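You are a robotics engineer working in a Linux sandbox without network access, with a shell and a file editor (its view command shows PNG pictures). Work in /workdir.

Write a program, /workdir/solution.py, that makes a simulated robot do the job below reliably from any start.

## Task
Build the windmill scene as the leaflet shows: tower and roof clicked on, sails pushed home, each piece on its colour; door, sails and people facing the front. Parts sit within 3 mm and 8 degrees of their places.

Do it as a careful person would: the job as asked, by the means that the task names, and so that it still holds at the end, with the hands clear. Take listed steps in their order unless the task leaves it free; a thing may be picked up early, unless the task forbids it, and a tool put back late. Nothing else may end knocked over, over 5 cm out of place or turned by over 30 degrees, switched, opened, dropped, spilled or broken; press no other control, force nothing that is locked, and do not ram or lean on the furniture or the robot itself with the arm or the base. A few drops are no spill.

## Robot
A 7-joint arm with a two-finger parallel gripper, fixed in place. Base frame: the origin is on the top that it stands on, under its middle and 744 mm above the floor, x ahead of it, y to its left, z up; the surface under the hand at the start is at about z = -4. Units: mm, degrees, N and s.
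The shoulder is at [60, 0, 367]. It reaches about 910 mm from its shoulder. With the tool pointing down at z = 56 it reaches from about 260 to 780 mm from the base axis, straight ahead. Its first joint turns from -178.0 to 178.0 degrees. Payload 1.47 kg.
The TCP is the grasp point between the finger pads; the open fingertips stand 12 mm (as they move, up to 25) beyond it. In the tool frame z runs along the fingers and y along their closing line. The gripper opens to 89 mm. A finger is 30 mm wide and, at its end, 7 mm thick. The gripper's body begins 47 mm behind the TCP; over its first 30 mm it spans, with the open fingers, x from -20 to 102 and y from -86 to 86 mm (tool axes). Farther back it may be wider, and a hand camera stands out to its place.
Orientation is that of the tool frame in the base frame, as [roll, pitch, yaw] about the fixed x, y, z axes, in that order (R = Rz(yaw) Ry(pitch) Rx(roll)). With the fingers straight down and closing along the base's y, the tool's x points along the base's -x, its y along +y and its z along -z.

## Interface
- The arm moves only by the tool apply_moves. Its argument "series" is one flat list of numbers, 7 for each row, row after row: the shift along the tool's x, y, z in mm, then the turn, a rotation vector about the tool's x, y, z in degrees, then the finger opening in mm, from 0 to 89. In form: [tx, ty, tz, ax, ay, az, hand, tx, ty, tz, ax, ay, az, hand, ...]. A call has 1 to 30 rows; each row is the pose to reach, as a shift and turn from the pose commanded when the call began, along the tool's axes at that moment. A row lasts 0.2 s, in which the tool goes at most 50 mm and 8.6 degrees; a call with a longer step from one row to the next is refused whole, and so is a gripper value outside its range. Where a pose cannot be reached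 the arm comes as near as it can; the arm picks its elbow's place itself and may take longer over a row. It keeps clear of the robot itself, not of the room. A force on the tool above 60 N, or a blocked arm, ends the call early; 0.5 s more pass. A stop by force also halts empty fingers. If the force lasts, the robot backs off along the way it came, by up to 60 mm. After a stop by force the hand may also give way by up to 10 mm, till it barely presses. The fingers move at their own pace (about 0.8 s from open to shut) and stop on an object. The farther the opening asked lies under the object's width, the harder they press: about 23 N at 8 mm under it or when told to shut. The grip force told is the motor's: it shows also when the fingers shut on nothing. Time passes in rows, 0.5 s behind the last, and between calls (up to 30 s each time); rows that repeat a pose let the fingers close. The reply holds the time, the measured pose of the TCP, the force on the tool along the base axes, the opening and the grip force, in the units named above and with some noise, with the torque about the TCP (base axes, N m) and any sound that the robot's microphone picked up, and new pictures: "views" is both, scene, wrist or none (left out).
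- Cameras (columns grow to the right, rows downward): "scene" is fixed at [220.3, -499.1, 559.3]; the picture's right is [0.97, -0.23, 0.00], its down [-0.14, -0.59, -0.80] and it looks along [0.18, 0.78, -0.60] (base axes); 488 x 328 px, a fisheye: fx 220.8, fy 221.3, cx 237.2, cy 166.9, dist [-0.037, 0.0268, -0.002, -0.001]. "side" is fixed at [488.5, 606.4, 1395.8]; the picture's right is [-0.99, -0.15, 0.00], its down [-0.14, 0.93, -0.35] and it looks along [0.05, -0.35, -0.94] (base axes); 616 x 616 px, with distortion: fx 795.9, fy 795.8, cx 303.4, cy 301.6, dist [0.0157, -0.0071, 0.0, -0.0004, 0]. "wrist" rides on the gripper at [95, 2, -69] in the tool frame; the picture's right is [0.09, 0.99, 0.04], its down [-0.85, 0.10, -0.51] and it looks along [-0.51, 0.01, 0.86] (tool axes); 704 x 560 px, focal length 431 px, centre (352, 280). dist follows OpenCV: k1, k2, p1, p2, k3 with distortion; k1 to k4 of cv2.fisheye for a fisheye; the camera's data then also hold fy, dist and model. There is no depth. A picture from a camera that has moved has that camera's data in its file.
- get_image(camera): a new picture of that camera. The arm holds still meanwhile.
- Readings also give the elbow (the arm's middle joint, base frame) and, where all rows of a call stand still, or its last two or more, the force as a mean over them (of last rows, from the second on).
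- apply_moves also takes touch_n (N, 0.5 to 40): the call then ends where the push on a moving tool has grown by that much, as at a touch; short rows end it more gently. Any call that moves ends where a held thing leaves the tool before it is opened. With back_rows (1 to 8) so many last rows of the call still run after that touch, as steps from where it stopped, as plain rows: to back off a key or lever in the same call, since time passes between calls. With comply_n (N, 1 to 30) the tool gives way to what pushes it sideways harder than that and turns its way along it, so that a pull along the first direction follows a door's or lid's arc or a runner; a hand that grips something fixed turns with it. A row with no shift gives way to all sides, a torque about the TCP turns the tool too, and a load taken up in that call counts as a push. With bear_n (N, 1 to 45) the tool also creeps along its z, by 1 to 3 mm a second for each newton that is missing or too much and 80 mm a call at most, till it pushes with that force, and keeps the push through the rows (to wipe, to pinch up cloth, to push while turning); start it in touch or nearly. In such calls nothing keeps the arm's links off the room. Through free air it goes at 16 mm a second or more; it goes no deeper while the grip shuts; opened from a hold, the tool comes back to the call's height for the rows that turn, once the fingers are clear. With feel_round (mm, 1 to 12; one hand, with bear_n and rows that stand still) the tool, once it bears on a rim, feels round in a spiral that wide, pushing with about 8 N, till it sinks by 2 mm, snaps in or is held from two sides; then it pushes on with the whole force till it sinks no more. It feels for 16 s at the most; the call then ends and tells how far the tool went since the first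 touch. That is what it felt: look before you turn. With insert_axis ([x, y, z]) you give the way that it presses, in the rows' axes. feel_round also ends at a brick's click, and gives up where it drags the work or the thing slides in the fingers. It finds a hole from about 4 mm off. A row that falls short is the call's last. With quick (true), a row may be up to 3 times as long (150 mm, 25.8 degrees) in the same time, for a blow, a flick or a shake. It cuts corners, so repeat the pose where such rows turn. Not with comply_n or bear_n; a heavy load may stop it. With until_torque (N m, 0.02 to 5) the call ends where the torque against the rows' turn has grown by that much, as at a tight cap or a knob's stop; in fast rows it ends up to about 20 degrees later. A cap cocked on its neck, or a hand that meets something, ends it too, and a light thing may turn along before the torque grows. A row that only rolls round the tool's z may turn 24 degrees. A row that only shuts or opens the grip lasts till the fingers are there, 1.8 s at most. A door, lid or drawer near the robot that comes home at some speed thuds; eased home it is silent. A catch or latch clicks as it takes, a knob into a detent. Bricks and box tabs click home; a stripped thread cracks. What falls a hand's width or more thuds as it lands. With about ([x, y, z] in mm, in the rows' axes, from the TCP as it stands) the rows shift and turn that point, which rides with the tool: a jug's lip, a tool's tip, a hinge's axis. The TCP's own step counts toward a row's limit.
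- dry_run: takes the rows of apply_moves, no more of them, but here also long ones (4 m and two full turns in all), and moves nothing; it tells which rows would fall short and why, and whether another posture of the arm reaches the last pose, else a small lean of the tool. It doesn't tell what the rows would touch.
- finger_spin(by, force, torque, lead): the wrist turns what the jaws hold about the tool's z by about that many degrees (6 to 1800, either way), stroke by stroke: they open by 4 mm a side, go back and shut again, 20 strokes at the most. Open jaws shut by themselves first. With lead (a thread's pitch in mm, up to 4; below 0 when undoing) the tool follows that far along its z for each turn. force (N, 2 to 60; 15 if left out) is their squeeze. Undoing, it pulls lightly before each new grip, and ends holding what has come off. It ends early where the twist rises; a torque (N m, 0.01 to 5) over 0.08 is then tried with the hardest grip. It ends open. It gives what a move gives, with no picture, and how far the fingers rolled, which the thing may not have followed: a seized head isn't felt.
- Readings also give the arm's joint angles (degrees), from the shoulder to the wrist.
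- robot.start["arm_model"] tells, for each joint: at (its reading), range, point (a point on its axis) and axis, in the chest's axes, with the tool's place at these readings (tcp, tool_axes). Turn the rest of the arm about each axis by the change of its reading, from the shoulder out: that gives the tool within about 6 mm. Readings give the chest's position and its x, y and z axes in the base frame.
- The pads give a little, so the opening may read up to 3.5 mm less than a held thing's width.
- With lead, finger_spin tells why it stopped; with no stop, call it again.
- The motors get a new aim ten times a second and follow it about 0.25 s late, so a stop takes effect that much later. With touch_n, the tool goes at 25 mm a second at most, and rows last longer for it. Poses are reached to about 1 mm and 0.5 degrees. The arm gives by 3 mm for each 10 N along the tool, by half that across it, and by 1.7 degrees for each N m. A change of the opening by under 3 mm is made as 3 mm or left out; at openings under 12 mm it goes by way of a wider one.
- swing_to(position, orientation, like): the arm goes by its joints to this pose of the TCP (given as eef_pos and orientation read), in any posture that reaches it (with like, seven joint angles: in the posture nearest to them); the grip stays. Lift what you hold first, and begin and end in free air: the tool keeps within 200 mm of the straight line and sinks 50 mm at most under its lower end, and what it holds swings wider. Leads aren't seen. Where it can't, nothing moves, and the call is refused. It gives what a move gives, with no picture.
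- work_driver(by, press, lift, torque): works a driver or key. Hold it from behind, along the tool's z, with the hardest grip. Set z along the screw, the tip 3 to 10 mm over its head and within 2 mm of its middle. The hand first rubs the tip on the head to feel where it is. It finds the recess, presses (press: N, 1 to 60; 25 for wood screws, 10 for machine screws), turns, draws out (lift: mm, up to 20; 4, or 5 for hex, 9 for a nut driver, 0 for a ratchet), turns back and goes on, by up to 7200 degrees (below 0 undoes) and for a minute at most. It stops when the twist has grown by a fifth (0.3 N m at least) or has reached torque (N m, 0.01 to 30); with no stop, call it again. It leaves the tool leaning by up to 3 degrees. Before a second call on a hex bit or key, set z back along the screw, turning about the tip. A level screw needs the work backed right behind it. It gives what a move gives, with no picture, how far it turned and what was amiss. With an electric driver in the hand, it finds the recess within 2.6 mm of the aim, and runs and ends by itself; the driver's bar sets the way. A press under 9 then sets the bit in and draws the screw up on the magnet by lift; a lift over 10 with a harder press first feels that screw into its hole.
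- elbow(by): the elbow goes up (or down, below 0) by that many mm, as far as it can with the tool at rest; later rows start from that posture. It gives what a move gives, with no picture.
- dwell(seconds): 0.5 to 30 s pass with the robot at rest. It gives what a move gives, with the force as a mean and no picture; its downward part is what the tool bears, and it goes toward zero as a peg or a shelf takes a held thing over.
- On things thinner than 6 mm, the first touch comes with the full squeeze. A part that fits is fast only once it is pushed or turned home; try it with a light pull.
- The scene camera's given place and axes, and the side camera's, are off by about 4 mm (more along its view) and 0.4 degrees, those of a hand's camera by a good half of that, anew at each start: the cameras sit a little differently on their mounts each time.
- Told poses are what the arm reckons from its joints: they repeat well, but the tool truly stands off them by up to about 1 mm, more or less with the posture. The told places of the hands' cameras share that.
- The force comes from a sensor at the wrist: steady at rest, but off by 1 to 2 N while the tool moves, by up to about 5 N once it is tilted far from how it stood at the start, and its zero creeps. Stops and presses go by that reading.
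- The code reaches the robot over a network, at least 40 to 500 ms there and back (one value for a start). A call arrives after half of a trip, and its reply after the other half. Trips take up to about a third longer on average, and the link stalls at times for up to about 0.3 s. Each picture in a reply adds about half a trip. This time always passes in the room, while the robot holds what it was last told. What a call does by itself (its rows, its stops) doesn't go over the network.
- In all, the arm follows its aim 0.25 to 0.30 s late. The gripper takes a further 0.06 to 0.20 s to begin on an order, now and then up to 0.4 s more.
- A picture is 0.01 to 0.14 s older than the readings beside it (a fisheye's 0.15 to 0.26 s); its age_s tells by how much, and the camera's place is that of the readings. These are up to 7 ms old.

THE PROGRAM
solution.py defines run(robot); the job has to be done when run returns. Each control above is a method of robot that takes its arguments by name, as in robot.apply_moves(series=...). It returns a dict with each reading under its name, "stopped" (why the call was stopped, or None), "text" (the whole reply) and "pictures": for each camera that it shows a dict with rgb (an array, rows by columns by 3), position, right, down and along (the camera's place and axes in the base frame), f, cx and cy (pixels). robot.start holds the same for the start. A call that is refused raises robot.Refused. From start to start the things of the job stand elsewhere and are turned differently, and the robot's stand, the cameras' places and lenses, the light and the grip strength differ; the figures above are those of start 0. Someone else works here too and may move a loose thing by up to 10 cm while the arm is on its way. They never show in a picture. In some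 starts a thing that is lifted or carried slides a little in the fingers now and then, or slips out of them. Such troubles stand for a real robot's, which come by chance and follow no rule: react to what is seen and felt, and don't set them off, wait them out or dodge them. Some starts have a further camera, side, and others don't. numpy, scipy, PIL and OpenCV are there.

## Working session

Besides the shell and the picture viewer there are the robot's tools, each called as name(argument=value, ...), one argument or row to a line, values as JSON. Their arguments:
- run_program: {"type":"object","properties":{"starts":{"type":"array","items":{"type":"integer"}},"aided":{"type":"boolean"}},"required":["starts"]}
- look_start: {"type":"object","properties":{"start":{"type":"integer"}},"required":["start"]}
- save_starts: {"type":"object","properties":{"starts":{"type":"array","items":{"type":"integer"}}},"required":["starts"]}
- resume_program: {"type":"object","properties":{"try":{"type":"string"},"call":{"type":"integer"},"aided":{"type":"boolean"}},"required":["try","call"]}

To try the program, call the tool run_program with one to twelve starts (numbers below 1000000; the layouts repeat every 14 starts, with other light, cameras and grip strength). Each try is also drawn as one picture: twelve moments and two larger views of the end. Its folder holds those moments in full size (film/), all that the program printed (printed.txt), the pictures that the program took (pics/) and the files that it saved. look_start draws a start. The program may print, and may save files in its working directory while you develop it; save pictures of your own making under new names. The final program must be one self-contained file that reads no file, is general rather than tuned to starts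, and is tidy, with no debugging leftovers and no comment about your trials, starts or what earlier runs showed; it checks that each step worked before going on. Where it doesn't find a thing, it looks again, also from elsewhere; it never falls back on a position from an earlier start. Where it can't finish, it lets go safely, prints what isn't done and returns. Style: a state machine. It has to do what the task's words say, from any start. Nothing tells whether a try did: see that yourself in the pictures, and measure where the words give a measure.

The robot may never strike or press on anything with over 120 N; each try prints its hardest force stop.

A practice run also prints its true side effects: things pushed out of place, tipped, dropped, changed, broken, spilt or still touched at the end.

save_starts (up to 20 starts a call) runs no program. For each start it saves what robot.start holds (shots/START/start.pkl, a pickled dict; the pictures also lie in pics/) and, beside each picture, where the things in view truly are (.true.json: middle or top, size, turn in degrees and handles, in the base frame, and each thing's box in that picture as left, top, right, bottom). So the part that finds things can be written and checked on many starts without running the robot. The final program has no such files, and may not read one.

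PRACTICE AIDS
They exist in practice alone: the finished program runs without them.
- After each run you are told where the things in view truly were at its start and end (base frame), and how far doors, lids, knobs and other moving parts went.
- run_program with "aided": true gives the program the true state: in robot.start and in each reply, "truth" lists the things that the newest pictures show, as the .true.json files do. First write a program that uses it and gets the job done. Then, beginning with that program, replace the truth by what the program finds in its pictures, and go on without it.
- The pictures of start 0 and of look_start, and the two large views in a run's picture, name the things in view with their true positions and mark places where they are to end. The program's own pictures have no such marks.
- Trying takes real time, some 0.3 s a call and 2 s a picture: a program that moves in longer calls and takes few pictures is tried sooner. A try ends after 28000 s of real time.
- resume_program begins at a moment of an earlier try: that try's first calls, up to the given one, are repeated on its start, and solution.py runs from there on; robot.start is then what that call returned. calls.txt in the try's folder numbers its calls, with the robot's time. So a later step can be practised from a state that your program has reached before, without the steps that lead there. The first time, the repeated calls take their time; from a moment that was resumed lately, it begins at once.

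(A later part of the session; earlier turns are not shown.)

run_program(
  starts=[30,31,18,19,20,21,22,23,24,25,26,27],
  aided=true,
)

```text
start 30: the program ran to its end; ended at 230 s after 146 calls; force stops 0; side effects: none; picture: runs/014_start30/film.png
truly, at the start (base frame, mm): plaster hill middle [549.0, -267.0, 5.0], turned 93.0 degrees; sail cross middle [732.0, -418.0, 35.0], turned -107.0 degrees; clay cypress middle [180.0, -331.0, 46.0], turned 178.0 degrees; clay cypress middle [105.0, -252.0, 46.0], turned -139.0 degrees; brown shepherd figure middle [122.0, -336.0, 27.0], turned 43.0 degrees; red drummer figure middle [-11.0, -493.0, 27.0], turned 27.0 degrees; clay well middle [128.0, -407.0, 8.0], turned -1.0 degrees; clay sack middle [394.0, -107.0, 15.0], turned 28.0 degrees; white miller figure middle [-4.0, -348.0, 27.0], turned 78.0 degrees; purple lavender seller figure middle [358.0, -320.0, 27.0], turned 98.0 degrees; blue water carrier figure middle [48.0, -292.0, 27.0], turned 103.0 degrees; mill tower middle [733.0, -254.0, 20.0], turned 83.0 degrees; mill roof middle [724.0, -65.0, 26.0], turned -118.0 degrees; leaflet middle [328.0, -562.0, 132.0], turned -178.0 degrees
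truly, at the end (base frame, mm): plaster hill middle [549.0, -267.0, 5.0], turned 93.0 degrees; sail cross middle [732.0, -418.0, 35.0], turned -107.0 degrees; clay cypress middle [180.0, -331.0, 46.0], turned 178.0 degrees; clay cypress middle [105.0, -252.0, 46.0], turned -139.0 degrees; brown shepherd figure middle [122.0, -336.0, 27.0], turned 43.0 degrees; red drummer figure middle [-11.0, -493.0, 27.0], turned 27.0 degrees; clay well middle [128.0, -407.0, 8.0], turned -1.0 degrees; clay sack middle [394.0, -107.0, 15.0], turned 28.0 degrees; white miller figure middle [-4.0, -348.0, 27.0], turned 78.0 degrees; purple lavender seller figure middle [358.0, -320.0, 27.0], turned 98.0 degrees; blue water carrier figure middle [48.0, -292.0, 27.0], turned 103.0 degrees; mill tower middle [733.0, -254.0, 20.0], turned 83.0 degrees; mill roof middle [724.0, -65.0, 26.0], turned -118.0 degrees; red cotton reel middle [913.0, -190.0, 13.0], turned 148.0 degrees; purple cotton reel middle [866.0, -269.0, 13.0], turned -121.0 degrees; green cotton reel middle [983.0, -213.0, 13.0], turned -180.0 degrees

start 31: the program ran to its end; ended at 188 s after 143 calls; force stops 0; side effects: none; picture: runs/014_start31/film.png
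truly, at the start (base frame, mm): plaster hill middle [564.0, 73.0, 4.0], turned -143.0 degrees; sail cross middle [803.0, 278.0, 24.0], turned 104.0 degrees; clay cypress middle [377.0, -133.0, 51.0], turned -142.0 degrees; clay cypress middle [510.0, -290.0, 51.0], turned -100.0 degrees; brown shepherd figure middle [299.0, -256.0, 29.0], turned 165.0 degrees; red drummer figure middle [362.0, -259.0, 29.0], turned -161.0 degrees; clay well middle [425.0, -123.0, 7.0], turned -56.0 degrees; clay sack middle [509.0, -133.0, 16.0], turned -34.0 degrees; white miller figure middle [312.0, 46.0, 29.0], turned -95.0 degrees; purple lavender seller figure middle [258.0, -168.0, 29.0], turned -92.0 degrees; blue water carrier figure middle [212.0, -6.0, 29.0], turned 57.0 degrees; mill tower middle [500.0, 270.0, 21.0], turned 16.0 degrees; mill roof middle [677.0, 380.0, 28.0], turned 82.0 degrees; leaflet middle [724.0, -136.0, 129.0], turned -139.0 degrees
truly, at the end (base frame, mm): plaster hill middle [564.0, 73.0, 4.0], turned -143.0 degrees; sail cross middle [803.0, 278.0, 24.0], turned 104.0 degrees; clay cypress middle [377.0, -133.0, 51.0], turned -142.0 degrees; clay cypress middle [510.0, -290.0, 51.0], turned -100.0 degrees; brown shepherd figure middle [299.0, -256.0, 29.0], turned 165.0 degrees; red drummer figure middle [362.0, -259.0, 29.0], turned -161.0 degrees; clay well middle [425.0, -123.0, 7.0], turned -56.0 degrees; clay sack middle [509.0, -133.0, 16.0], turned -34.0 degrees; white miller figure middle [312.0, 46.0, 29.0], turned -95.0 degrees; purple lavender seller figure middle [258.0, -168.0, 29.0], turned -92.0 degrees; blue water carrier figure middle [212.0, -6.0, 29.0], turned 57.0 degrees; mill tower middle [500.0, 270.0, 21.0],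 turned 16.0 degrees; mill roof middle [677.0, 380.0, 28.0], turned 82.0 degrees; sail holder middle [838.0, 209.0, 16.0], turned -117.0 degrees; red cotton reel middle [869.0, 443.0, 14.0], turned -102.0 degrees; purple cotton reel middle [903.0, 387.0, 14.0], turned -138.0 degrees

start 18: the program ran to its end; ended at 169 s after 149 calls; force stops 0; side effects: none; picture: runs/014_start18/film.png
truly, at the start (base frame, mm): plaster hill middle [454.0, 29.0, 3.0], turned -130.0 degrees; sail cross middle [694.0, 244.0, 38.0], turned -152.0 degrees; clay cypress middle [215.0, -56.0, 51.0], turned -169.0 degrees; clay cypress middle [330.0, -245.0, 51.0], turned -113.0 degrees; brown shepherd figure middle [323.0, -189.0, 29.0], turned 114.0 degrees; red drummer figure middle [213.0, -208.0, 29.0], turned 40.0 degrees; clay well middle [230.0, -253.0, 7.0], turned -91.0 degrees; clay sack middle [190.0, -351.0, 15.0], turned -109.0 degrees; white miller figure middle [407.0, -208.0, 29.0], turned -160.0 degrees; purple lavender seller figure middle [289.0, -273.0, 29.0], turned 145.0 degrees; blue water carrier figure middle [327.0, 149.0, 29.0], turned 67.0 degrees; mill tower middle [382.0, 241.0, 21.0], turned -71.0 degrees; mill roof middle [593.0, 456.0, 28.0], turned -139.0 degrees; sail holder middle [694.0, 244.0, 15.0], turned -106.0 degrees; leaflet middle [635.0, -142.0, 120.0], turned -129.0 degrees; purple cotton reel middle [714.0, 389.0, 11.0], turned -91.0 degrees
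truly, at the end (base frame, mm): plaster hill middle [454.0, 29.0, 3.0], turned -130.0 degrees; sail cross middle [694.0, 244.0, 38.0], turned -152.0 degrees; clay cypress middle [215.0, -56.0, 51.0], turned -169.0 degrees; clay cypress middle [330.0, -245.0, 51.0], turned -113.0 degrees; brown shepherd figure middle [323.0, -189.0, 29.0], turned 114.0 degrees; red drummer figure middle [213.0, -208.0, 29.0], turned 40.0 degrees; clay well middle [230.0, -253.0, 7.0], turned -91.0 degrees; clay sack middle [190.0, -351.0, 15.0], turned -109.0 degrees; white miller figure middle [407.0, -208.0, 29.0], turned -160.0 degrees; purple lavender seller figure middle [289.0, -273.0, 29.0], turned 145.0 degrees; blue water carrier figure middle [327.0, 149.0, 29.0], turned 67.0 degrees; mill tower middle [382.0, 241.0, 21.0], turned -71.0 degrees; mill roof middle [593.0, 456.0, 28.0], turned -139.0 degrees; red cotton reel middle [700.0, 449.0, 11.0], turned -125.0 degrees; green cotton reel middle [688.0, 545.0, 11.0], turned 179.0 degrees; purple cotton reel middle [714.0, 389.0, 11.0], turned -91.0 degrees

start 19: the program ran to its end; ended at 200 s after 148 calls; force stops 0; side effects: none; picture: runs/014_start19/film.png
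truly, at the start (base frame, mm): plaster hill middle [502.0, 255.0, 6.0], turned 133.0 degrees; sail cross middle [805.0, 324.0, 36.0], turned -85.0 degrees; clay cypress middle [396.0, -94.0, 47.0], turned -152.0 degrees; clay cypress middle [271.0, 54.0, 47.0], turned -159.0 degrees; brown shepherd figure middle [460.0, 69.0, 29.0], turned 58.0 degrees; red drummer figure middle [227.0, -211.0, 29.0], turned -115.0 degrees; clay well middle [246.0, -28.0, 9.0], turned 166.0 degrees; clay sack middle [391.0, -160.0, 17.0], turned 1.0 degrees; white miller figure middle [331.0, -59.0, 29.0], turned -68.0 degrees; purple lavender seller figure middle [554.0, -1.0, 29.0], turned 130.0 degrees; blue water carrier figure middle [368.0, 133.0, 29.0], turned 175.0 degrees; mill tower middle [602.0, 404.0, 21.0], turned -162.0 degrees; mill roof middle [699.0, 537.0, 27.0], turned -90.0 degrees; leaflet middle [676.0, -93.0, 130.0], turned -136.0 degrees
truly, at the end (base frame, mm): plaster hill middle [502.0, 255.0, 6.0], turned 133.0 degrees; sail cross middle [805.0, 324.0, 36.0], turned -85.0 degrees; clay cypress middle [396.0, -94.0, 47.0], turned -152.0 degrees; clay cypress middle [271.0, 54.0, 47.0], turned -159.0 degrees; brown shepherd figure middle [460.0, 69.0, 29.0], turned 58.0 degrees; red drummer figure middle [227.0, -211.0, 29.0], turned -115.0 degrees; clay well middle [246.0, -28.0, 9.0], turned 166.0 degrees; clay sack middle [391.0, -160.0, 17.0], turned 1.0 degrees; white miller figure middle [331.0, -59.0, 29.0], turned -68.0 degrees; purple lavender seller figure middle [554.0, -1.0, 29.0], turned 130.0 degrees; blue water carrier figure middle [368.0, 133.0, 29.0], turned 175.0 degrees; mill tower middle [602.0, 404.0, 21.0], turned -162.0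 degrees; mill roof middle [699.0, 537.0, 27.0], turned -90.0 degrees; red cotton reel middle [770.0, 607.0, 16.0], turned -158.0 degrees; purple cotton reel middle [833.0, 560.0, 16.0], turned -89.0 degrees; green cotton reel middle [824.0, 641.0, 16.0], turned -97.0 degrees

start 20: the program ran to its end; ended at 198 s after 136 calls; force stops 0; side effects: none; picture: runs/014_start20/film.png
truly, at the start (base frame, mm): plaster hill middle [210.0, 363.0, 9.0], turned 173.0 degrees; sail cross middle [511.0, 649.0, 42.0], turned 157.0 degrees; clay cypress middle [444.0, -18.0, 54.0], turned -70.0 degrees; clay cypress middle [441.0, 77.0, 54.0], turned -100.0 degrees; brown shepherd figure middle [364.0, 46.0, 34.0], turned -21.0 degrees; red drummer figure middle [420.0, 135.0, 34.0], turned -164.0 degrees; clay well middle [468.0, 293.0, 12.0], turned 142.0 degrees; clay sack middle [190.0, 20.0, 20.0], turned 109.0 degrees; white miller figure middle [304.0, 170.0, 34.0], turned -107.0 degrees; purple lavender seller figure middle [267.0, -104.0, 34.0], turned 85.0 degrees; blue water carrier figure middle [441.0, 231.0, 34.0], turned 17.0 degrees; mill tower middle [150.0, 581.0, 25.0], turned 130.0 degrees; mill roof middle [350.0, 649.0, 32.0], turned -45.0 degrees; leaflet middle [613.0, 328.0, 127.0], turned -94.0 degrees
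truly, at the end (base frame, mm): plaster hill middle [210.0, 363.0, 9.0], turned 173.0 degrees; sail cross middle [511.0, 649.0, 42.0], turned 157.0 degrees; clay cypress middle [444.0, -18.0, 54.0], turned -70.0 degrees; clay cypress middle [441.0, 77.0, 54.0], turned -100.0 degrees; brown shepherd figure middle [364.0, 46.0, 34.0], turned -21.0 degrees; red drummer figure middle [420.0, 135.0, 34.0], turned -164.0 degrees; clay well middle [468.0, 293.0, 12.0], turned 142.0 degrees; clay sack middle [190.0, 20.0, 20.0], turned 109.0 degrees; white miller figure middle [304.0, 170.0, 34.0], turned -107.0 degrees; purple lavender seller figure middle [267.0, -104.0, 34.0], turned 85.0 degrees; blue water carrier figure middle [441.0, 231.0, 34.0], turned 17.0 degrees; mill tower middle [150.0, 581.0, 25.0], turned 130.0 degrees; mill roof middle [350.0, 649.0, 32.0], turned -45.0 degrees; sail holder middle [511.0, 649.0, 20.0], turned -104.0 degrees; steel thimble middle [505.0, 768.0, 9.0], turned -96.0 degrees; steel thimble middle [466.0, 809.0, 9.0], turned -135.0 degrees

start 21: the program ran to its end; ended at 189 s after 152 calls; force stops 0; side effects: none; picture: runs/014_start21/film.png
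truly, at the start (base frame, mm): plaster hill middle [187.0, 452.0, 6.0], turned -2.0 degrees; sail cross middle [404.0, 659.0, 40.0], turned 68.0 degrees; clay cypress middle [202.0, 277.0, 53.0], turned -107.0 degrees; clay cypress middle [438.0, 20.0, 53.0], turned -117.0 degrees; brown shepherd figure middle [231.0, 49.0, 32.0], turned 175.0 degrees; red drummer figure middle [342.0, 57.0, 32.0], turned 6.0 degrees; clay well middle [368.0, 270.0, 9.0], turned -53.0 degrees; clay sack middle [251.0, -55.0, 18.0], turned 152.0 degrees; white miller figure middle [435.0, 256.0, 32.0], turned 170.0 degrees; purple lavender seller figure middle [344.0, 217.0, 32.0], turned -110.0 degrees; blue water carrier figure middle [110.0, 253.0, 32.0], turned -106.0 degrees; mill tower middle [217.0, 717.0, 23.0], turned 179.0 degrees; mill roof middle [191.0, 609.0, 30.0], turned -26.0 degrees
truly, at the end (base frame, mm): plaster hill middle [187.0, 452.0, 6.0], turned -2.0 degrees; sail cross middle [404.0, 659.0, 40.0], turned 68.0 degrees; clay cypress middle [202.0, 277.0, 53.0], turned -107.0 degrees; clay cypress middle [438.0, 20.0, 53.0], turned -117.0 degrees; brown shepherd figure middle [231.0, 49.0, 32.0], turned 175.0 degrees; red drummer figure middle [342.0, 57.0, 32.0], turned 6.0 degrees; clay well middle [368.0, 270.0, 9.0], turned -53.0 degrees; clay sack middle [251.0, -55.0, 18.0], turned 152.0 degrees; white miller figure middle [435.0, 256.0, 32.0], turned 170.0 degrees; purple lavender seller figure middle [344.0, 217.0, 32.0], turned -110.0 degrees; blue water carrier figure middle [110.0, 253.0, 32.0], turned -106.0 degrees; mill tower middle [217.0, 717.0, 23.0], turned 179.0 degrees; mill roof middle [191.0, 609.0, 30.0], turned -26.0 degrees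; red cotton reel middle [313.0, 799.0, 15.0], turned -90.0 degrees; sail holder middle [404.0, 659.0, 18.0], turned -85.0 degrees; purple cotton reel middle [381.0, 825.0, 15.0], turned -153.0 degrees

start 22: the program ran to its end; ended at 196 s after 147 calls; force stops 0; side effects: none; picture: runs/014_start22/film.png
truly, at the start (base frame, mm): plaster hill middle [373.0, 332.0, 6.0], turned -92.0 degrees; sail cross middle [513.0, 596.0, 24.0], turned -178.0 degrees; clay cypress middle [266.0, 62.0, 48.0], turned -113.0 degrees; clay cypress middle [209.0, 156.0, 48.0], turned -123.0 degrees; brown shepherd figure middle [355.0, -32.0, 29.0], turned 176.0 degrees; red drummer figure middle [402.0, -120.0, 29.0], turned 78.0 degrees; clay well middle [282.0, -135.0, 9.0], turned 113.0 degrees; clay sack middle [414.0, 19.0, 17.0], turned -80.0 degrees; white miller figure middle [428.0, 102.0, 29.0], turned 28.0 degrees; purple lavender seller figure middle [294.0, -73.0, 29.0], turned -132.0 degrees; blue water carrier figure middle [359.0, 91.0, 29.0], turned -132.0 degrees; mill tower middle [330.0, 614.0, 21.0], turned -7.0 degrees; mill roof middle [201.0, 314.0, 28.0], turned 5.0 degrees; leaflet middle [607.0, 255.0, 124.0], turned -93.0 degrees
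truly, at the end (base frame, mm): plaster hill middle [373.0, 332.0, 6.0], turned -92.0 degrees; sail cross middle [513.0, 596.0, 24.0], turned -178.0 degrees; clay cypress middle [266.0, 62.0, 48.0], turned -113.0 degrees; clay cypress middle [209.0, 156.0, 48.0], turned -123.0 degrees; brown shepherd figure middle [355.0, -32.0, 29.0], turned 176.0 degrees; red drummer figure middle [402.0, -120.0, 29.0], turned 78.0 degrees; clay well middle [282.0, -135.0, 9.0], turned 113.0 degrees; clay sack middle [414.0, 19.0, 17.0], turned -80.0 degrees; white miller figure middle [428.0, 102.0, 29.0], turned 28.0 degrees; purple lavender seller figure middle [294.0, -73.0, 29.0], turned -132.0 degrees; blue water carrier figure middle [359.0, 91.0, 29.0], turned -132.0 degrees; mill tower middle [330.0, 614.0, 21.0], turned -7.0 degrees; mill roof middle [201.0, 314.0, 28.0], turned 5.0 degrees; sail holder middle [452.0, 574.0, 17.0], turned -128.0 degrees

start 23: the program ran to its end; ended at 177 s after 144 calls; force stops 0; side effects: none; picture: runs/014_start23/film.png
truly, at the start (base frame, mm): plaster hill middle [486.0, 142.0, 4.0], turned -129.0 degrees; sail cross middle [708.0, 319.0, 36.0], turned -131.0 degrees; clay cypress middle [364.0, -151.0, 48.0], turned -115.0 degrees; clay cypress middle [434.0, -291.0, 48.0], turned -123.0 degrees; brown shepherd figure middle [478.0, -103.0, 28.0], turned -54.0 degrees; red drummer figure middle [299.0, 276.0, 28.0], turned -119.0 degrees; clay well middle [210.0, 119.0, 7.0], turned 48.0 degrees; clay sack middle [336.0, 138.0, 15.0], turned 158.0 degrees; white miller figure middle [418.0, 329.0, 28.0], turned 94.0 degrees; purple lavender seller figure middle [293.0, -44.0, 28.0], turned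 -81.0 degrees; blue water carrier figure middle [320.0, 214.0, 28.0], turned 130.0 degrees; mill tower middle [453.0, 429.0, 20.0], turned 175.0 degrees; mill roof middle [589.0, 353.0, 27.0], turned -34.0 degrees; leaflet middle [714.0, 3.0, 115.0], turned -130.0 degrees
truly, at the end (base frame, mm): plaster hill middle [486.0, 142.0, 4.0], turned -129.0 degrees; sail cross middle [708.0, 319.0, 36.0], turned -131.0 degrees; clay cypress middle [364.0, -151.0, 48.0], turned -115.0 degrees; clay cypress middle [434.0, -291.0, 48.0], turned -123.0 degrees; brown shepherd figure middle [478.0, -103.0, 28.0], turned -54.0 degrees; red drummer figure middle [299.0, 276.0, 28.0], turned -119.0 degrees; clay well middle [210.0, 119.0, 7.0], turned 48.0 degrees; clay sack middle [336.0, 138.0, 15.0], turned 158.0 degrees; white miller figure middle [418.0, 329.0, 28.0], turned 94.0 degrees; purple lavender seller figure middle [293.0, -44.0, 28.0], turned -81.0 degrees; blue water carrier figure middle [320.0, 214.0, 28.0], turned 130.0 degrees; mill tower middle [453.0, 429.0, 20.0], turned 175.0 degrees; mill roof middle [589.0, 353.0, 27.0], turned -34.0 degrees; sail holder middle [708.0, 319.0, 15.0], turned -121.0 degrees; steel thimble middle [792.0, 411.0, 3.0], turned -117.0 degrees; red cotton reel middle [743.0, 524.0, 12.0], turned -141.0 degrees

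start 24: the program ran to its end; ended at 180 s after 144 calls; force stops 0; side effects: none; picture: runs/014_start24/film.png
truly, at the start (base frame, mm): plaster hill middle [507.0, 115.0, 5.0], turned -134.0 degrees; sail cross middle [707.0, 325.0, 38.0], turned -35.0 degrees; clay cypress middle [367.0, -129.0, 50.0], turned -148.0 degrees; clay cypress middle [197.0, -151.0, 50.0], turned -115.0 degrees; brown shepherd figure middle [289.0, -24.0, 30.0], turned -92.0 degrees; red drummer figure middle [321.0, -99.0, 30.0], turned 88.0 degrees; clay well middle [255.0, 69.0, 8.0], turned 79.0 degrees; clay sack middle [507.0, -231.0, 16.0], turned 46.0 degrees; white miller figure middle [213.0, -51.0, 30.0], turned -58.0 degrees; purple lavender seller figure middle [340.0, -173.0, 30.0], turned -90.0 degrees; blue water carrier figure middle [430.0, -172.0, 30.0], turned 147.0 degrees; mill tower middle [472.0, 300.0, 21.0], turned -152.0 degrees; mill roof middle [554.0, 440.0, 28.0], turned -113.0 degrees; leaflet middle [674.0, -26.0, 122.0], turned -133.0 degrees
truly, at the end (base frame, mm): plaster hill middle [507.0, 115.0, 5.0], turned -134.0 degrees; sail cross middle [707.0, 325.0, 38.0], turned -35.0 degrees; clay cypress middle [367.0, -129.0, 50.0], turned -148.0 degrees; clay cypress middle [197.0, -151.0, 50.0], turned -115.0 degrees; brown shepherd figure middle [289.0, -24.0, 30.0], turned -92.0 degrees; red drummer figure middle [321.0, -99.0, 30.0], turned 88.0 degrees; clay well middle [255.0, 69.0, 8.0], turned 79.0 degrees; clay sack middle [507.0, -231.0, 16.0], turned 46.0 degrees; white miller figure middle [213.0, -51.0, 30.0], turned -58.0 degrees; purple lavender seller figure middle [340.0, -173.0, 30.0], turned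 -90.0 degrees; blue water carrier figure middle [430.0, -172.0, 30.0], turned 147.0 degrees; mill tower middle [472.0, 300.0, 21.0], turned -152.0 degrees; mill roof middle [554.0, 440.0, 28.0], turned -113.0 degrees; sail holder middle [707.0, 325.0, 16.0], turned -113.0 degrees; red cotton reel middle [742.0, 548.0, 12.0], turned -154.0 degrees; purple cotton reel middle [789.0, 467.0, 12.0], turned -83.0 degrees

start 25: the program ran to its end; ended at 218 s after 138 calls; force stops 0; side effects: none; picture: runs/014_start25/film.png
truly, at the start (base frame, mm): plaster hill middle [198.0, 460.0, 12.0], turned 15.0 degrees; sail cross middle [393.0, 734.0, 32.0], turned -11.0 degrees; clay cypress middle [143.0, 315.0, 58.0], turned -117.0 degrees; clay cypress middle [447.0, 39.0, 58.0], turned -57.0 degrees; brown shepherd figure middle [417.0, 198.0, 37.0], turned 112.0 degrees; red drummer figure middle [377.0, 263.0, 37.0], turned 46.0 degrees; clay well middle [330.0, 158.0, 15.0], turned 120.0 degrees; clay sack middle [280.0, 187.0, 23.0], turned -120.0 degrees; white miller figure middle [160.0, 100.0, 37.0], turned -69.0 degrees; purple lavender seller figure middle [350.0, 308.0, 37.0], turned 23.0 degrees; blue water carrier figure middle [409.0, 318.0, 37.0], turned -135.0 degrees; mill tower middle [190.0, 631.0, 28.0], turned -166.0 degrees; mill roof middle [117.0, 764.0, 35.0], turned 63.0 degrees
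truly, at the end (base frame, mm): plaster hill middle [198.0, 460.0, 12.0], turned 15.0 degrees; sail cross middle [393.0, 734.0, 32.0], turned -11.0 degrees; clay cypress middle [143.0, 315.0, 58.0], turned -117.0 degrees; clay cypress middle [447.0, 39.0, 58.0], turned -57.0 degrees; brown shepherd figure middle [417.0, 198.0, 37.0], turned 112.0 degrees; red drummer figure middle [377.0, 263.0, 37.0], turned 46.0 degrees; clay well middle [330.0, 158.0, 15.0], turned 120.0 degrees; clay sack middle [280.0, 187.0, 23.0], turned -120.0 degrees; white miller figure middle [160.0, 100.0, 37.0], turned -69.0 degrees; purple lavender seller figure middle [350.0, 308.0, 37.0], turned 23.0 degrees; blue water carrier figure middle [409.0, 318.0, 37.0], turned -135.0 degrees; mill tower middle [190.0, 631.0, 28.0], turned -166.0 degrees; mill roof middle [117.0, 764.0, 35.0], turned 63.0 degrees; red cotton reel middle [164.0, 832.0, 22.0], turned -99.0 degrees; green cotton reel middle [126.0, 894.0, 22.0], turned -96.0 degrees; purple cotton reel middle [227.0, 808.0, 22.0], turned -78.0 degrees

start 26: the program ran to its end; ended at 219 s after 142 calls; force stops 0; side effects: none; picture: runs/014_start26/film.png
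truly, at the start (base frame, mm): plaster hill middle [359.0, 396.0, 4.0], turned -95.0 degrees; sail cross middle [432.0, 713.0, 35.0], turned -29.0 degrees; clay cypress middle [419.0, 52.0, 47.0], turned -73.0 degrees; clay cypress middle [435.0, 97.0, 47.0], turned -85.0 degrees; brown shepherd figure middle [553.0, 96.0, 27.0], turned -178.0 degrees; red drummer figure middle [294.0, 53.0, 27.0], turned -157.0 degrees; clay well middle [377.0, -21.0, 7.0], turned -29.0 degrees; clay sack middle [359.0, 139.0, 15.0], turned -128.0 degrees; white miller figure middle [257.0, 24.0, 27.0], turned -127.0 degrees; purple lavender seller figure middle [406.0, 191.0, 27.0], turned -159.0 degrees; blue water carrier figure middle [470.0, 362.0, 27.0], turned 96.0 degrees; mill tower middle [179.0, 386.0, 19.0], turned 27.0 degrees; mill roof middle [194.0, 497.0, 26.0], turned -38.0 degrees; leaflet middle [619.0, 391.0, 132.0], turned -95.0 degrees
truly, at the end (base frame, mm): plaster hill middle [359.0, 396.0, 4.0], turned -95.0 degrees; sail cross middle [432.0, 713.0, 35.0], turned -29.0 degrees; clay cypress middle [419.0, 52.0, 47.0], turned -73.0 degrees; clay cypress middle [435.0, 97.0, 47.0], turned -85.0 degrees; brown shepherd figure middle [553.0, 96.0, 27.0], turned -178.0 degrees; red drummer figure middle [294.0, 53.0, 27.0], turned -157.0 degrees; clay well middle [377.0, -21.0, 7.0], turned -29.0 degrees; clay sack middle [359.0, 139.0, 15.0], turned -128.0 degrees; white miller figure middle [257.0, 24.0, 27.0], turned -127.0 degrees; purple lavender seller figure middle [406.0, 191.0, 27.0], turned -159.0 degrees; blue water carrier figure middle [470.0, 362.0, 27.0], turned 96.0 degrees; mill tower middle [179.0, 386.0, 19.0], turned 27.0 degrees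; mill roof middle [194.0, 497.0, 26.0], turned -38.0 degrees; sail holder middle [432.0, 713.0, 15.0], turned -78.0 degrees; red cotton reel middle [357.0, 838.0, 12.0], turned -82.0 degrees; steel thimble middle [480.0, 805.0, 4.0], turned -53.0 degrees

start 27: the program ran to its end; ended at 195 s after 151 calls; force stops 0; side effects: none; picture: runs/014_start27/film.png
truly, at the start (base frame, mm): plaster hill middle [310.0, 337.0, 6.0], turned -91.0 degrees; sail cross middle [392.0, 656.0, 32.0], turned -179.0 degrees; clay cypress middle [338.0, 29.0, 53.0], turned -65.0 degrees; clay cypress middle [478.0, 54.0, 53.0], turned -54.0 degrees; brown shepherd figure middle [262.0, -82.0, 32.0], turned 27.0 degrees; red drummer figure middle [413.0, 98.0, 32.0], turned 15.0 degrees; clay well middle [441.0, 287.0, 9.0], turned -30.0 degrees; clay sack middle [309.0, -62.0, 18.0], turned -3.0 degrees; white miller figure middle [182.0, 40.0, 32.0], turned 138.0 degrees; purple lavender seller figure middle [464.0, -25.0, 32.0], turned -74.0 degrees; blue water carrier figure middle [395.0, -43.0, 32.0], turned 121.0 degrees; mill tower middle [98.0, 420.0, 23.0], turned 113.0 degrees; mill roof middle [221.0, 576.0, 30.0], turned -6.0 degrees; sail holder middle [342.0, 586.0, 18.0], turned -76.0 degrees
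truly, at the end (base frame, mm): plaster hill middle [310.0, 337.0, 6.0], turned -91.0 degrees; sail cross middle [392.0, 656.0, 32.0], turned -179.0 degrees; clay cypress middle [338.0, 29.0, 53.0], turned -65.0 degrees; clay cypress middle [478.0, 54.0, 53.0], turned -54.0 degrees; brown shepherd figure middle [262.0, -82.0, 32.0], turned 27.0 degrees; red drummer figure middle [413.0, 98.0, 32.0], turned 15.0 degrees; clay well middle [441.0, 287.0, 9.0], turned -30.0 degrees; clay sack middle [309.0, -62.0, 18.0], turned -3.0 degrees; white miller figure middle [182.0, 40.0, 32.0], turned 138.0 degrees; purple lavender seller figure middle [464.0, -25.0, 32.0], turned -74.0 degrees; blue water carrier figure middle [395.0, -43.0, 32.0], turned 121.0 degrees; mill tower middle [98.0, 420.0, 23.0], turned 113.0 degrees; mill roof middle [221.0, 576.0, 30.0], turned -6.0 degrees; sail holder middle [342.0, 586.0, 18.0], turned -76.0 degrees; steel thimble middle [326.0, 765.0, 4.0], turned -56.0 degrees; red cotton reel middle [186.0, 827.0, 15.0], turned -73.0 degrees
```

```bash
cd /workdir; for d in runs/014*; do echo $d $(head -1 $d/log.txt) $(tail -1 $d/log.txt); grep -h "SETBACK\|NOLOOK\|False" $d/log.txt; done; awk '{printf "%s ",$3}' tmp/mem.txt
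```

```text
runs/014_start18 1799101425.3545997 done 115.6044602394104 4.110900317
runs/014_start19 1799101439.263231 done 124.54379081726074 5.079330981
runs/014_start20 1799101441.1005397 done 123.09322476387024 4.457759719
runs/014_start21 1799101454.5936658 done 122.38293385505676 5.799799259
runs/014_start22 1799101456.5533044 done 121.38105869293213 4.561427194
runs/014_start23 1799101458.3304372 done 113.65175819396973 5.179589612
NOLOOK clay cypress
runs/014_start24 1799101454.4132009 done 114.20011949539185 4.485263364
runs/014_start25 1799101424.1591022 done 139.54049229621887 4.440460452
runs/014_start26 1799101424.2047055 done 128.33568668365479 4.374140516
runs/014_start27 1799101436.920298 done 131.9137065410614 4.872218128
runs/014_start30 1799101420.5313768 done 131.9046106338501 4.105242387
runs/014_start31 1799101437.3900752 done 118.61723852157593 5.704837309
330 329 546 548 764 890 1028 1056 1088 1117 1131 1169 1179 1218 1178 1015 809 552 373 
```

```bash
cd /workdir; ls; wc -l src/* exp/* tools/* 2>/dev/null
```

```text
exp
pics
runs
shots
solution.py
src
start0
tmp
tools
   98 src/00_head.py
   54 src/05_paint.py
  134 src/10_shape.py
  173 src/40_body.py
  121 src/45_arm.py
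   23 exp/e1.py
   43 exp/e2.py
   33 exp/e3.py
   57 exp/e4.py
   40 exp/e5.py
   61 exp/e6.py
   72 exp/kin0.py
   83 exp/kit_dev.py
   49 exp/vis_dev.py
   12 tools/crops.py
   67 tools/fitdims.py
   13 tools/lst.py
   11 tools/mont.py
   24 tools/ortho.py
   16 tools/truthdb.py
 1184 total
```

```bash
cd /workdir; cat src/00_head.py src/05_paint.py src/10_shape.py
```

```text
"""Builds the windmill scene of the leaflet, seeing with the wrist camera alone.

Lengths are in mm, except those of the kit's parts: these are in kit units (the
hill is 200 long) and the size of a unit is measured on the hill.  A pose is a
4 x 4 matrix.  A part's frame has its origin in the middle of its foot, z along
its axis and its front toward -y.
"""
from collections import Counter, namedtuple
from itertools import product

import cv2
import numpy as np
from scipy.spatial.transform import Rotation

X, Y, Z = np.eye(3)


# ---------------------------------------------------------------- geometry

def unit(v):
    v = np.asarray(v, float)
    return v / np.maximum(np.linalg.norm(v, axis=-1, keepdims=True), 1e-12)


def norm(v):
    return np.linalg.norm(v, axis=-1)


def dot(a, b):
    return (a * b).sum(-1)


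def shift(offset):
    """The pose, or poses, of a pure translation."""
    offset = np.asarray(offset, float)
    pose = np.tile(np.eye(4), offset.shape[:-1] + (1, 1))
    pose[..., :3, 3] = offset
    return pose


def turn(axis, degrees=1.0):
    """The pose, or poses, of a rotation by the rotation vector axis * degrees."""
    vector = np.asarray(axis, float) * np.asarray(degrees, float)[..., None]
    pose = np.tile(np.eye(4), vector.shape[:-1] + (1, 1))
    matrix = Rotation.from_rotvec(vector.reshape(-1, 3), degrees=True).as_matrix()
    pose[..., :3, :3] = matrix.reshape(vector.shape[:-1] + (3, 3))
    return pose


def inverse(pose):
    return np.linalg.inv(pose)


def origin(pose):
    return pose[..., :3, 3]


def rotate(pose, vectors):
    return np.asarray(vectors, float) @ np.swapaxes(pose[..., :3, :3], -1, -2)


def carry(pose, points):
    """Points of a frame, told in the frame that its pose is given in."""
    points = np.asarray(points, float)
    return rotate(pose, points) + (origin(pose)[..., None, :] if points.ndim > 1 else origin(pose))


def turn_of(pose):
    """A pose's rotation vector in degrees."""
    return Rotation.from_matrix(pose[..., :3, :3]).as_rotvec(degrees=True)


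def angle_between(a, b):
    return np.degrees(np.arccos(np.clip(dot(unit(a), unit(b)), -1, 1)))


def bearing(v):
    return np.degrees(np.arctan2(v[..., 1], v[..., 0]))


def heading(degrees):
    a = np.radians(degrees)
    return np.stack([np.cos(a), np.sin(a), 0 * a], -1)


def wrap(degrees, period=360):
    return (degrees + period / 2) % period - period / 2


def swivel(a, b):
    """The shortest rotation that takes direction a to direction b."""
    return turn(unit(np.cross(a, b)), angle_between(a, b))


def twisted(pose, twist, pivot):
    """The pose turned about a pivot by twist[3:] and shifted by twist[:3]."""
    return shift(pivot + twist[:3]) @ turn(twist[3:]) @ shift(-pivot) @ pose


# ---------------------------------------------------------------- colours

# RGB of each paint in a picture that is balanced on the table top.
COLOURS = {
    "table": (80, 102, 92), "plaster": (135, 115, 75), "hollow": (85, 75, 50), "stone": (140, 130, 105),
    "door": (20, 60, 115), "black": (25, 25, 27), "timber": (50, 33, 28), "tile": (135, 60, 50),
    "brass": (85, 70, 20), "axle": (110, 90, 40), "knob": (135, 30, 30), "spar": (65, 40, 28),
    "cloth": (150, 140, 120), "green spot": (30, 90, 45), "green": (25, 55, 25), "brown": (65, 40, 35),
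    "red": (130, 25, 40), "yellow": (135, 105, 30), "slate": (35, 37, 42), "white": (160, 162, 160),
    "purple": (75, 40, 120), "blue": (28, 65, 135), "water": (40, 70, 100), "linen": (135, 130, 115),
    "skin": (140, 100, 80), "grey": (75, 82, 90), "felt": (45, 38, 38), "straw": (155, 125, 70),
    "bread": (125, 80, 40), "lilac": (120, 100, 160), "jug": (35, 85, 35), "paper": (125, 127, 127),
}
PAINT = {name: index for index, name in enumerate(COLOURS)}


def tone_of(rgb):
    """Logarithmic brightness, red against green, and blue against both."""
    mix = np.float32([[1 / 3, 1, -0.5], [1 / 3, -1, -0.5], [1 / 3, 0, 1]])
    return np.log(np.asarray(rgb, np.float32) + 8) @ mix


TONES = tone_of(list(COLOURS.values()))


def misfit(tone, paint):
    """Squared distance from a paint's tone; lenient about shade and saturation, strict about hue."""
    brighter = tone[..., 0] - paint[0]
    strength = norm(paint[1:])
    hue = unit(paint[1:] + 1e-6)
    off = tone[..., 1:] - paint[1:]
    shade = np.maximum(brighter - 0.2, 0) / 0.2 + np.maximum(-brighter - 0.45, 0) / 0.3
    return (shade ** 2 + (off @ hue / (0.07 + 0.2 * strength)) ** 2
            + (off @ [hue[1], -hue[0]] / (0.07 + 0.1 * strength)) ** 2)


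def likeness_table():
    """For each paint and each coded colour, how like the paint it is (0 to 1); a last row for no paint."""
    levels = ((np.arange(48) + 0.5) / 3) ** 2
    tone = tone_of(np.stack(np.meshgrid(levels, levels, levels, indexing="ij"), -1).reshape(-1, 3))
    misfits = np.array([misfit(tone, paint) for paint in TONES], np.float32)
    likeness = np.exp(-misfits / 8) / (1 + np.exp(np.clip((misfits - misfits[PAINT["table"]]) / 2 - 1, -30, 30)))
    likeness[PAINT["table"]] = np.exp(-misfits[PAINT["table"]] / 4)
    return np.vstack([likeness, np.zeros_like(likeness[:1])])


LIKENESS = likeness_table()


def colour_code(rgb):
    level = np.minimum(3 * np.sqrt(np.maximum(rgb, 0)), 47).astype(np.int32)
    return (level[..., 0] * 48 + level[..., 1]) * 48 + level[..., 2]


# ---------------------------------------------------------------- shapes

Faces = namedtuple("Faces", "middle normal area paint across along")
Edges = namedtuple("Edges", "middle tangent left_normal right_normal left_paint right_paint convex")


def pick(rows, chosen):
    return type(rows)(*(column[chosen] for column in rows))


def joined(tables):
    return type(tables[0])(*map(np.concatenate, zip(*tables)))


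def skin(grid, paints, closed):
    """Faces and edges of a grid of corner points; a closed grid wraps round."""
    across = (grid[1:, 1:] + grid[1:, :-1] - grid[:-1, 1:] - grid[:-1, :-1]) / 2
    along = (grid[1:, 1:] - grid[1:, :-1] + grid[:-1, 1:] - grid[:-1, :-1]) / 2
    middle = (grid[1:, 1:] + grid[1:, :-1] + grid[:-1, 1:] + grid[:-1, :-1]) / 4
    normal = np.cross(across, along)
    area, normal = norm(normal), unit(normal)
    paint = np.broadcast_to([PAINT[name] for name in paints], area.shape)
    faces = Faces(*(a.reshape(area.size, *a.shape[2:]) for a in (middle, normal, area, paint, across, along)))
    edges = []
    for axis, sense in ((0, 1), (1, -1)):
        corner, n, p = (np.moveaxis(a, axis, 0) for a in (grid, normal, paint))
        if closed and axis == 0:
            corner, n, p = corner[:-1], np.concatenate([n[-1:], n]), np.concatenate([p[-1:], p])
        else:
            bare = np.full_like(p[:1], -1)
            n, p = np.concatenate([-n[:1], n, -n[-1:]]), np.concatenate([bare, p, bare])
        tangent = sense * (corner[:, 1:] - corner[:, :-1])
        convex = dot(np.cross(n[:-1], n[1:]), tangent) > -1e-9
        table = Edges((corner[:, 1:] + corner[:, :-1]) / 2, tangent, n[:-1], n[1:], p[:-1], p[1:], convex)
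        edges.append(pick(table, norm(tangent) > 0.2))
    return faces, joined(edges)


def resampled(corners, step):
    """A polyline cut into short pieces: their ends, and the side that each lies on."""
    corners = np.asarray(corners, float)
    counts = np.maximum(1, np.round(norm(np.diff(corners, axis=0)) / step + 0.01)).astype(int)
    ends = [np.linspace(a, b, n, endpoint=False) for a, b, n in zip(corners, corners[1:], counts)]
    return np.vstack(ends + [corners[-1:]]), np.repeat(np.arange(len(counts)), counts)


def lathe(*profile, at=(0, 0, 0), axis=Z, arc=180, step=1.3):
    """A turned surface: (radius, height) corners from below, with paints named between them."""
    corners, paints = [], []
    for item in profile:
        if isinstance(item, str):
            paint = item
        else:
            corners.append(item)
            paints.append(paint)
    line, side = resampled(corners, step)
    count = max(2, round(arc / 180 * max(12, 8 * round(line[:, 0].max() * 0.77 / step))))
    spokes = heading(np.linspace(-90 - arc, -90 + arc, count + 1))
    grid = spokes[:, None] * line[:, :1] + Z * line[:, 1:]
    return skin(carry(shift(at) @ swivel(Z, axis), grid), np.array(paints[1:])[side], arc == 180)


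def rod(paint, a, b, radius):
    length = norm(np.subtract(b, a))
    return lathe(paint, (0, 0), (radius, 0), (radius, length), (0, length), at=a, axis=np.subtract(b, a))


def sheet(paint, corner, across, along, step=1.5):
    """A flat rectangle that faces along across x along."""
    u, v = (np.linspace(0, 1, 1 + max(1, round(norm(side) / step + 0.01))) for side in (across, along))
    return skin(np.add(corner, u[:, None, None] * across + v[:, None] * np.asarray(along)), [paint], False)


class Shape:
    """What a part looks like: coloured patches, outline edges, and cells that block the view."""

    def __init__(self, skins, cell=0.5):
        faces, self.edges = (joined(tables) for tables in zip(*skins))
        self.hull = faces.middle[::3]
        self.patches = self.thinned(faces)
        self.cell = cell
        self.low = faces.middle.min(0) - 8 * cell
        self.cells = np.full(((faces.middle.max(0) - self.low) / cell + 9).astype(int), -1, np.int8)
        grid = np.linspace(-0.5, 0.5, 2 + int(1.3 * max(norm(faces.across).max(), norm(faces.along).max()) / cell))
        for u, v, depth in product(grid, grid, (2.2, 1.1)):
            inside = faces.middle + u * faces.across + v * faces.along - depth * cell * faces.normal
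            self.cells[self.cell_of(inside)] = faces.paint
        self.march = cell * np.arange(1, min(max(self.cells.shape), 110), 1.2)

    @staticmethod
    def thinned(faces):
        """A sample of the faces in which small coloured areas weigh more than their share."""
        random, sample = np.random.default_rng(0), []
        for paint in np.unique(faces.paint):
            own = pick(faces, faces.paint == paint)
            weight = (own.area.sum() / faces.area.sum()) ** 0.6
            count = int(40 + 300 * weight)
            chosen = random.choice(len(own.area), count, p=own.area / own.area.sum())
            sample.append(pick(own, chosen)._replace(area=np.full(count, weight / count)))
        return joined(sample)

    def cell_of(self, points):
        index = np.clip(((points - self.low) / self.cell).astype(int), 0, np.array(self.cells.shape) - 1)
        return tuple(np.moveaxis(index, -1, 0))

    def paint_met(self, starts, directions):
        """The first paint that each ray meets, or -1."""
        met = self.cells[self.cell_of(starts[:, None] + directions[:, None] * self.march[:, None])]
        return met[np.arange(len(met)), (met >= 0).argmax(1)]

    def patches_seen(self, eye):
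        """The patches in view of an eye, with their areas foreshortened."""
        to_eye = unit(eye - self.patches.middle)
        facing = dot(to_eye, self.patches.normal)
        seen = pick(self.patches._replace(area=self.patches.area * facing), facing > 0.25)
        return pick(seen, self.paint_met(seen.middle + self.cell * seen.normal, to_eye[facing > 0.25]) < 0)

    def outline_seen(self, eye):
        """The edges at which an eye sees the colour change, and the paints to their left and right."""
        e = self.edges
        to_eye = unit(eye - e.middle)
        left = np.where(dot(e.left_normal, to_eye) > 0, e.left_paint, -1)
        right = np.where(dot(e.right_normal, to_eye) > 0, e.right_paint, -1)
        index = np.flatnonzero((left != right) & (e.convex | (np.minimum(left, right) >= 0)))
        e, to_eye, left, right = pick(e, index), to_eye[index], left[index], right[index]
        side = (left < 0).astype(float) - (right < 0)
        outward = unit(unit(np.cross(to_eye, e.tangent)) * side[:, None] + (e.left_normal + e.right_normal) / 4)
        probe = e.middle + 1.3 * self.cell * outward
        behind = self.paint_met(probe, -to_eye)
        left, right = np.where(left < 0, behind, left), np.where(right < 0, behind, right)
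        seen = (self.paint_met(probe + self.cell * to_eye, to_eye) < 0) & (left != right)
        return index[seen], left[seen], right[seen]
```

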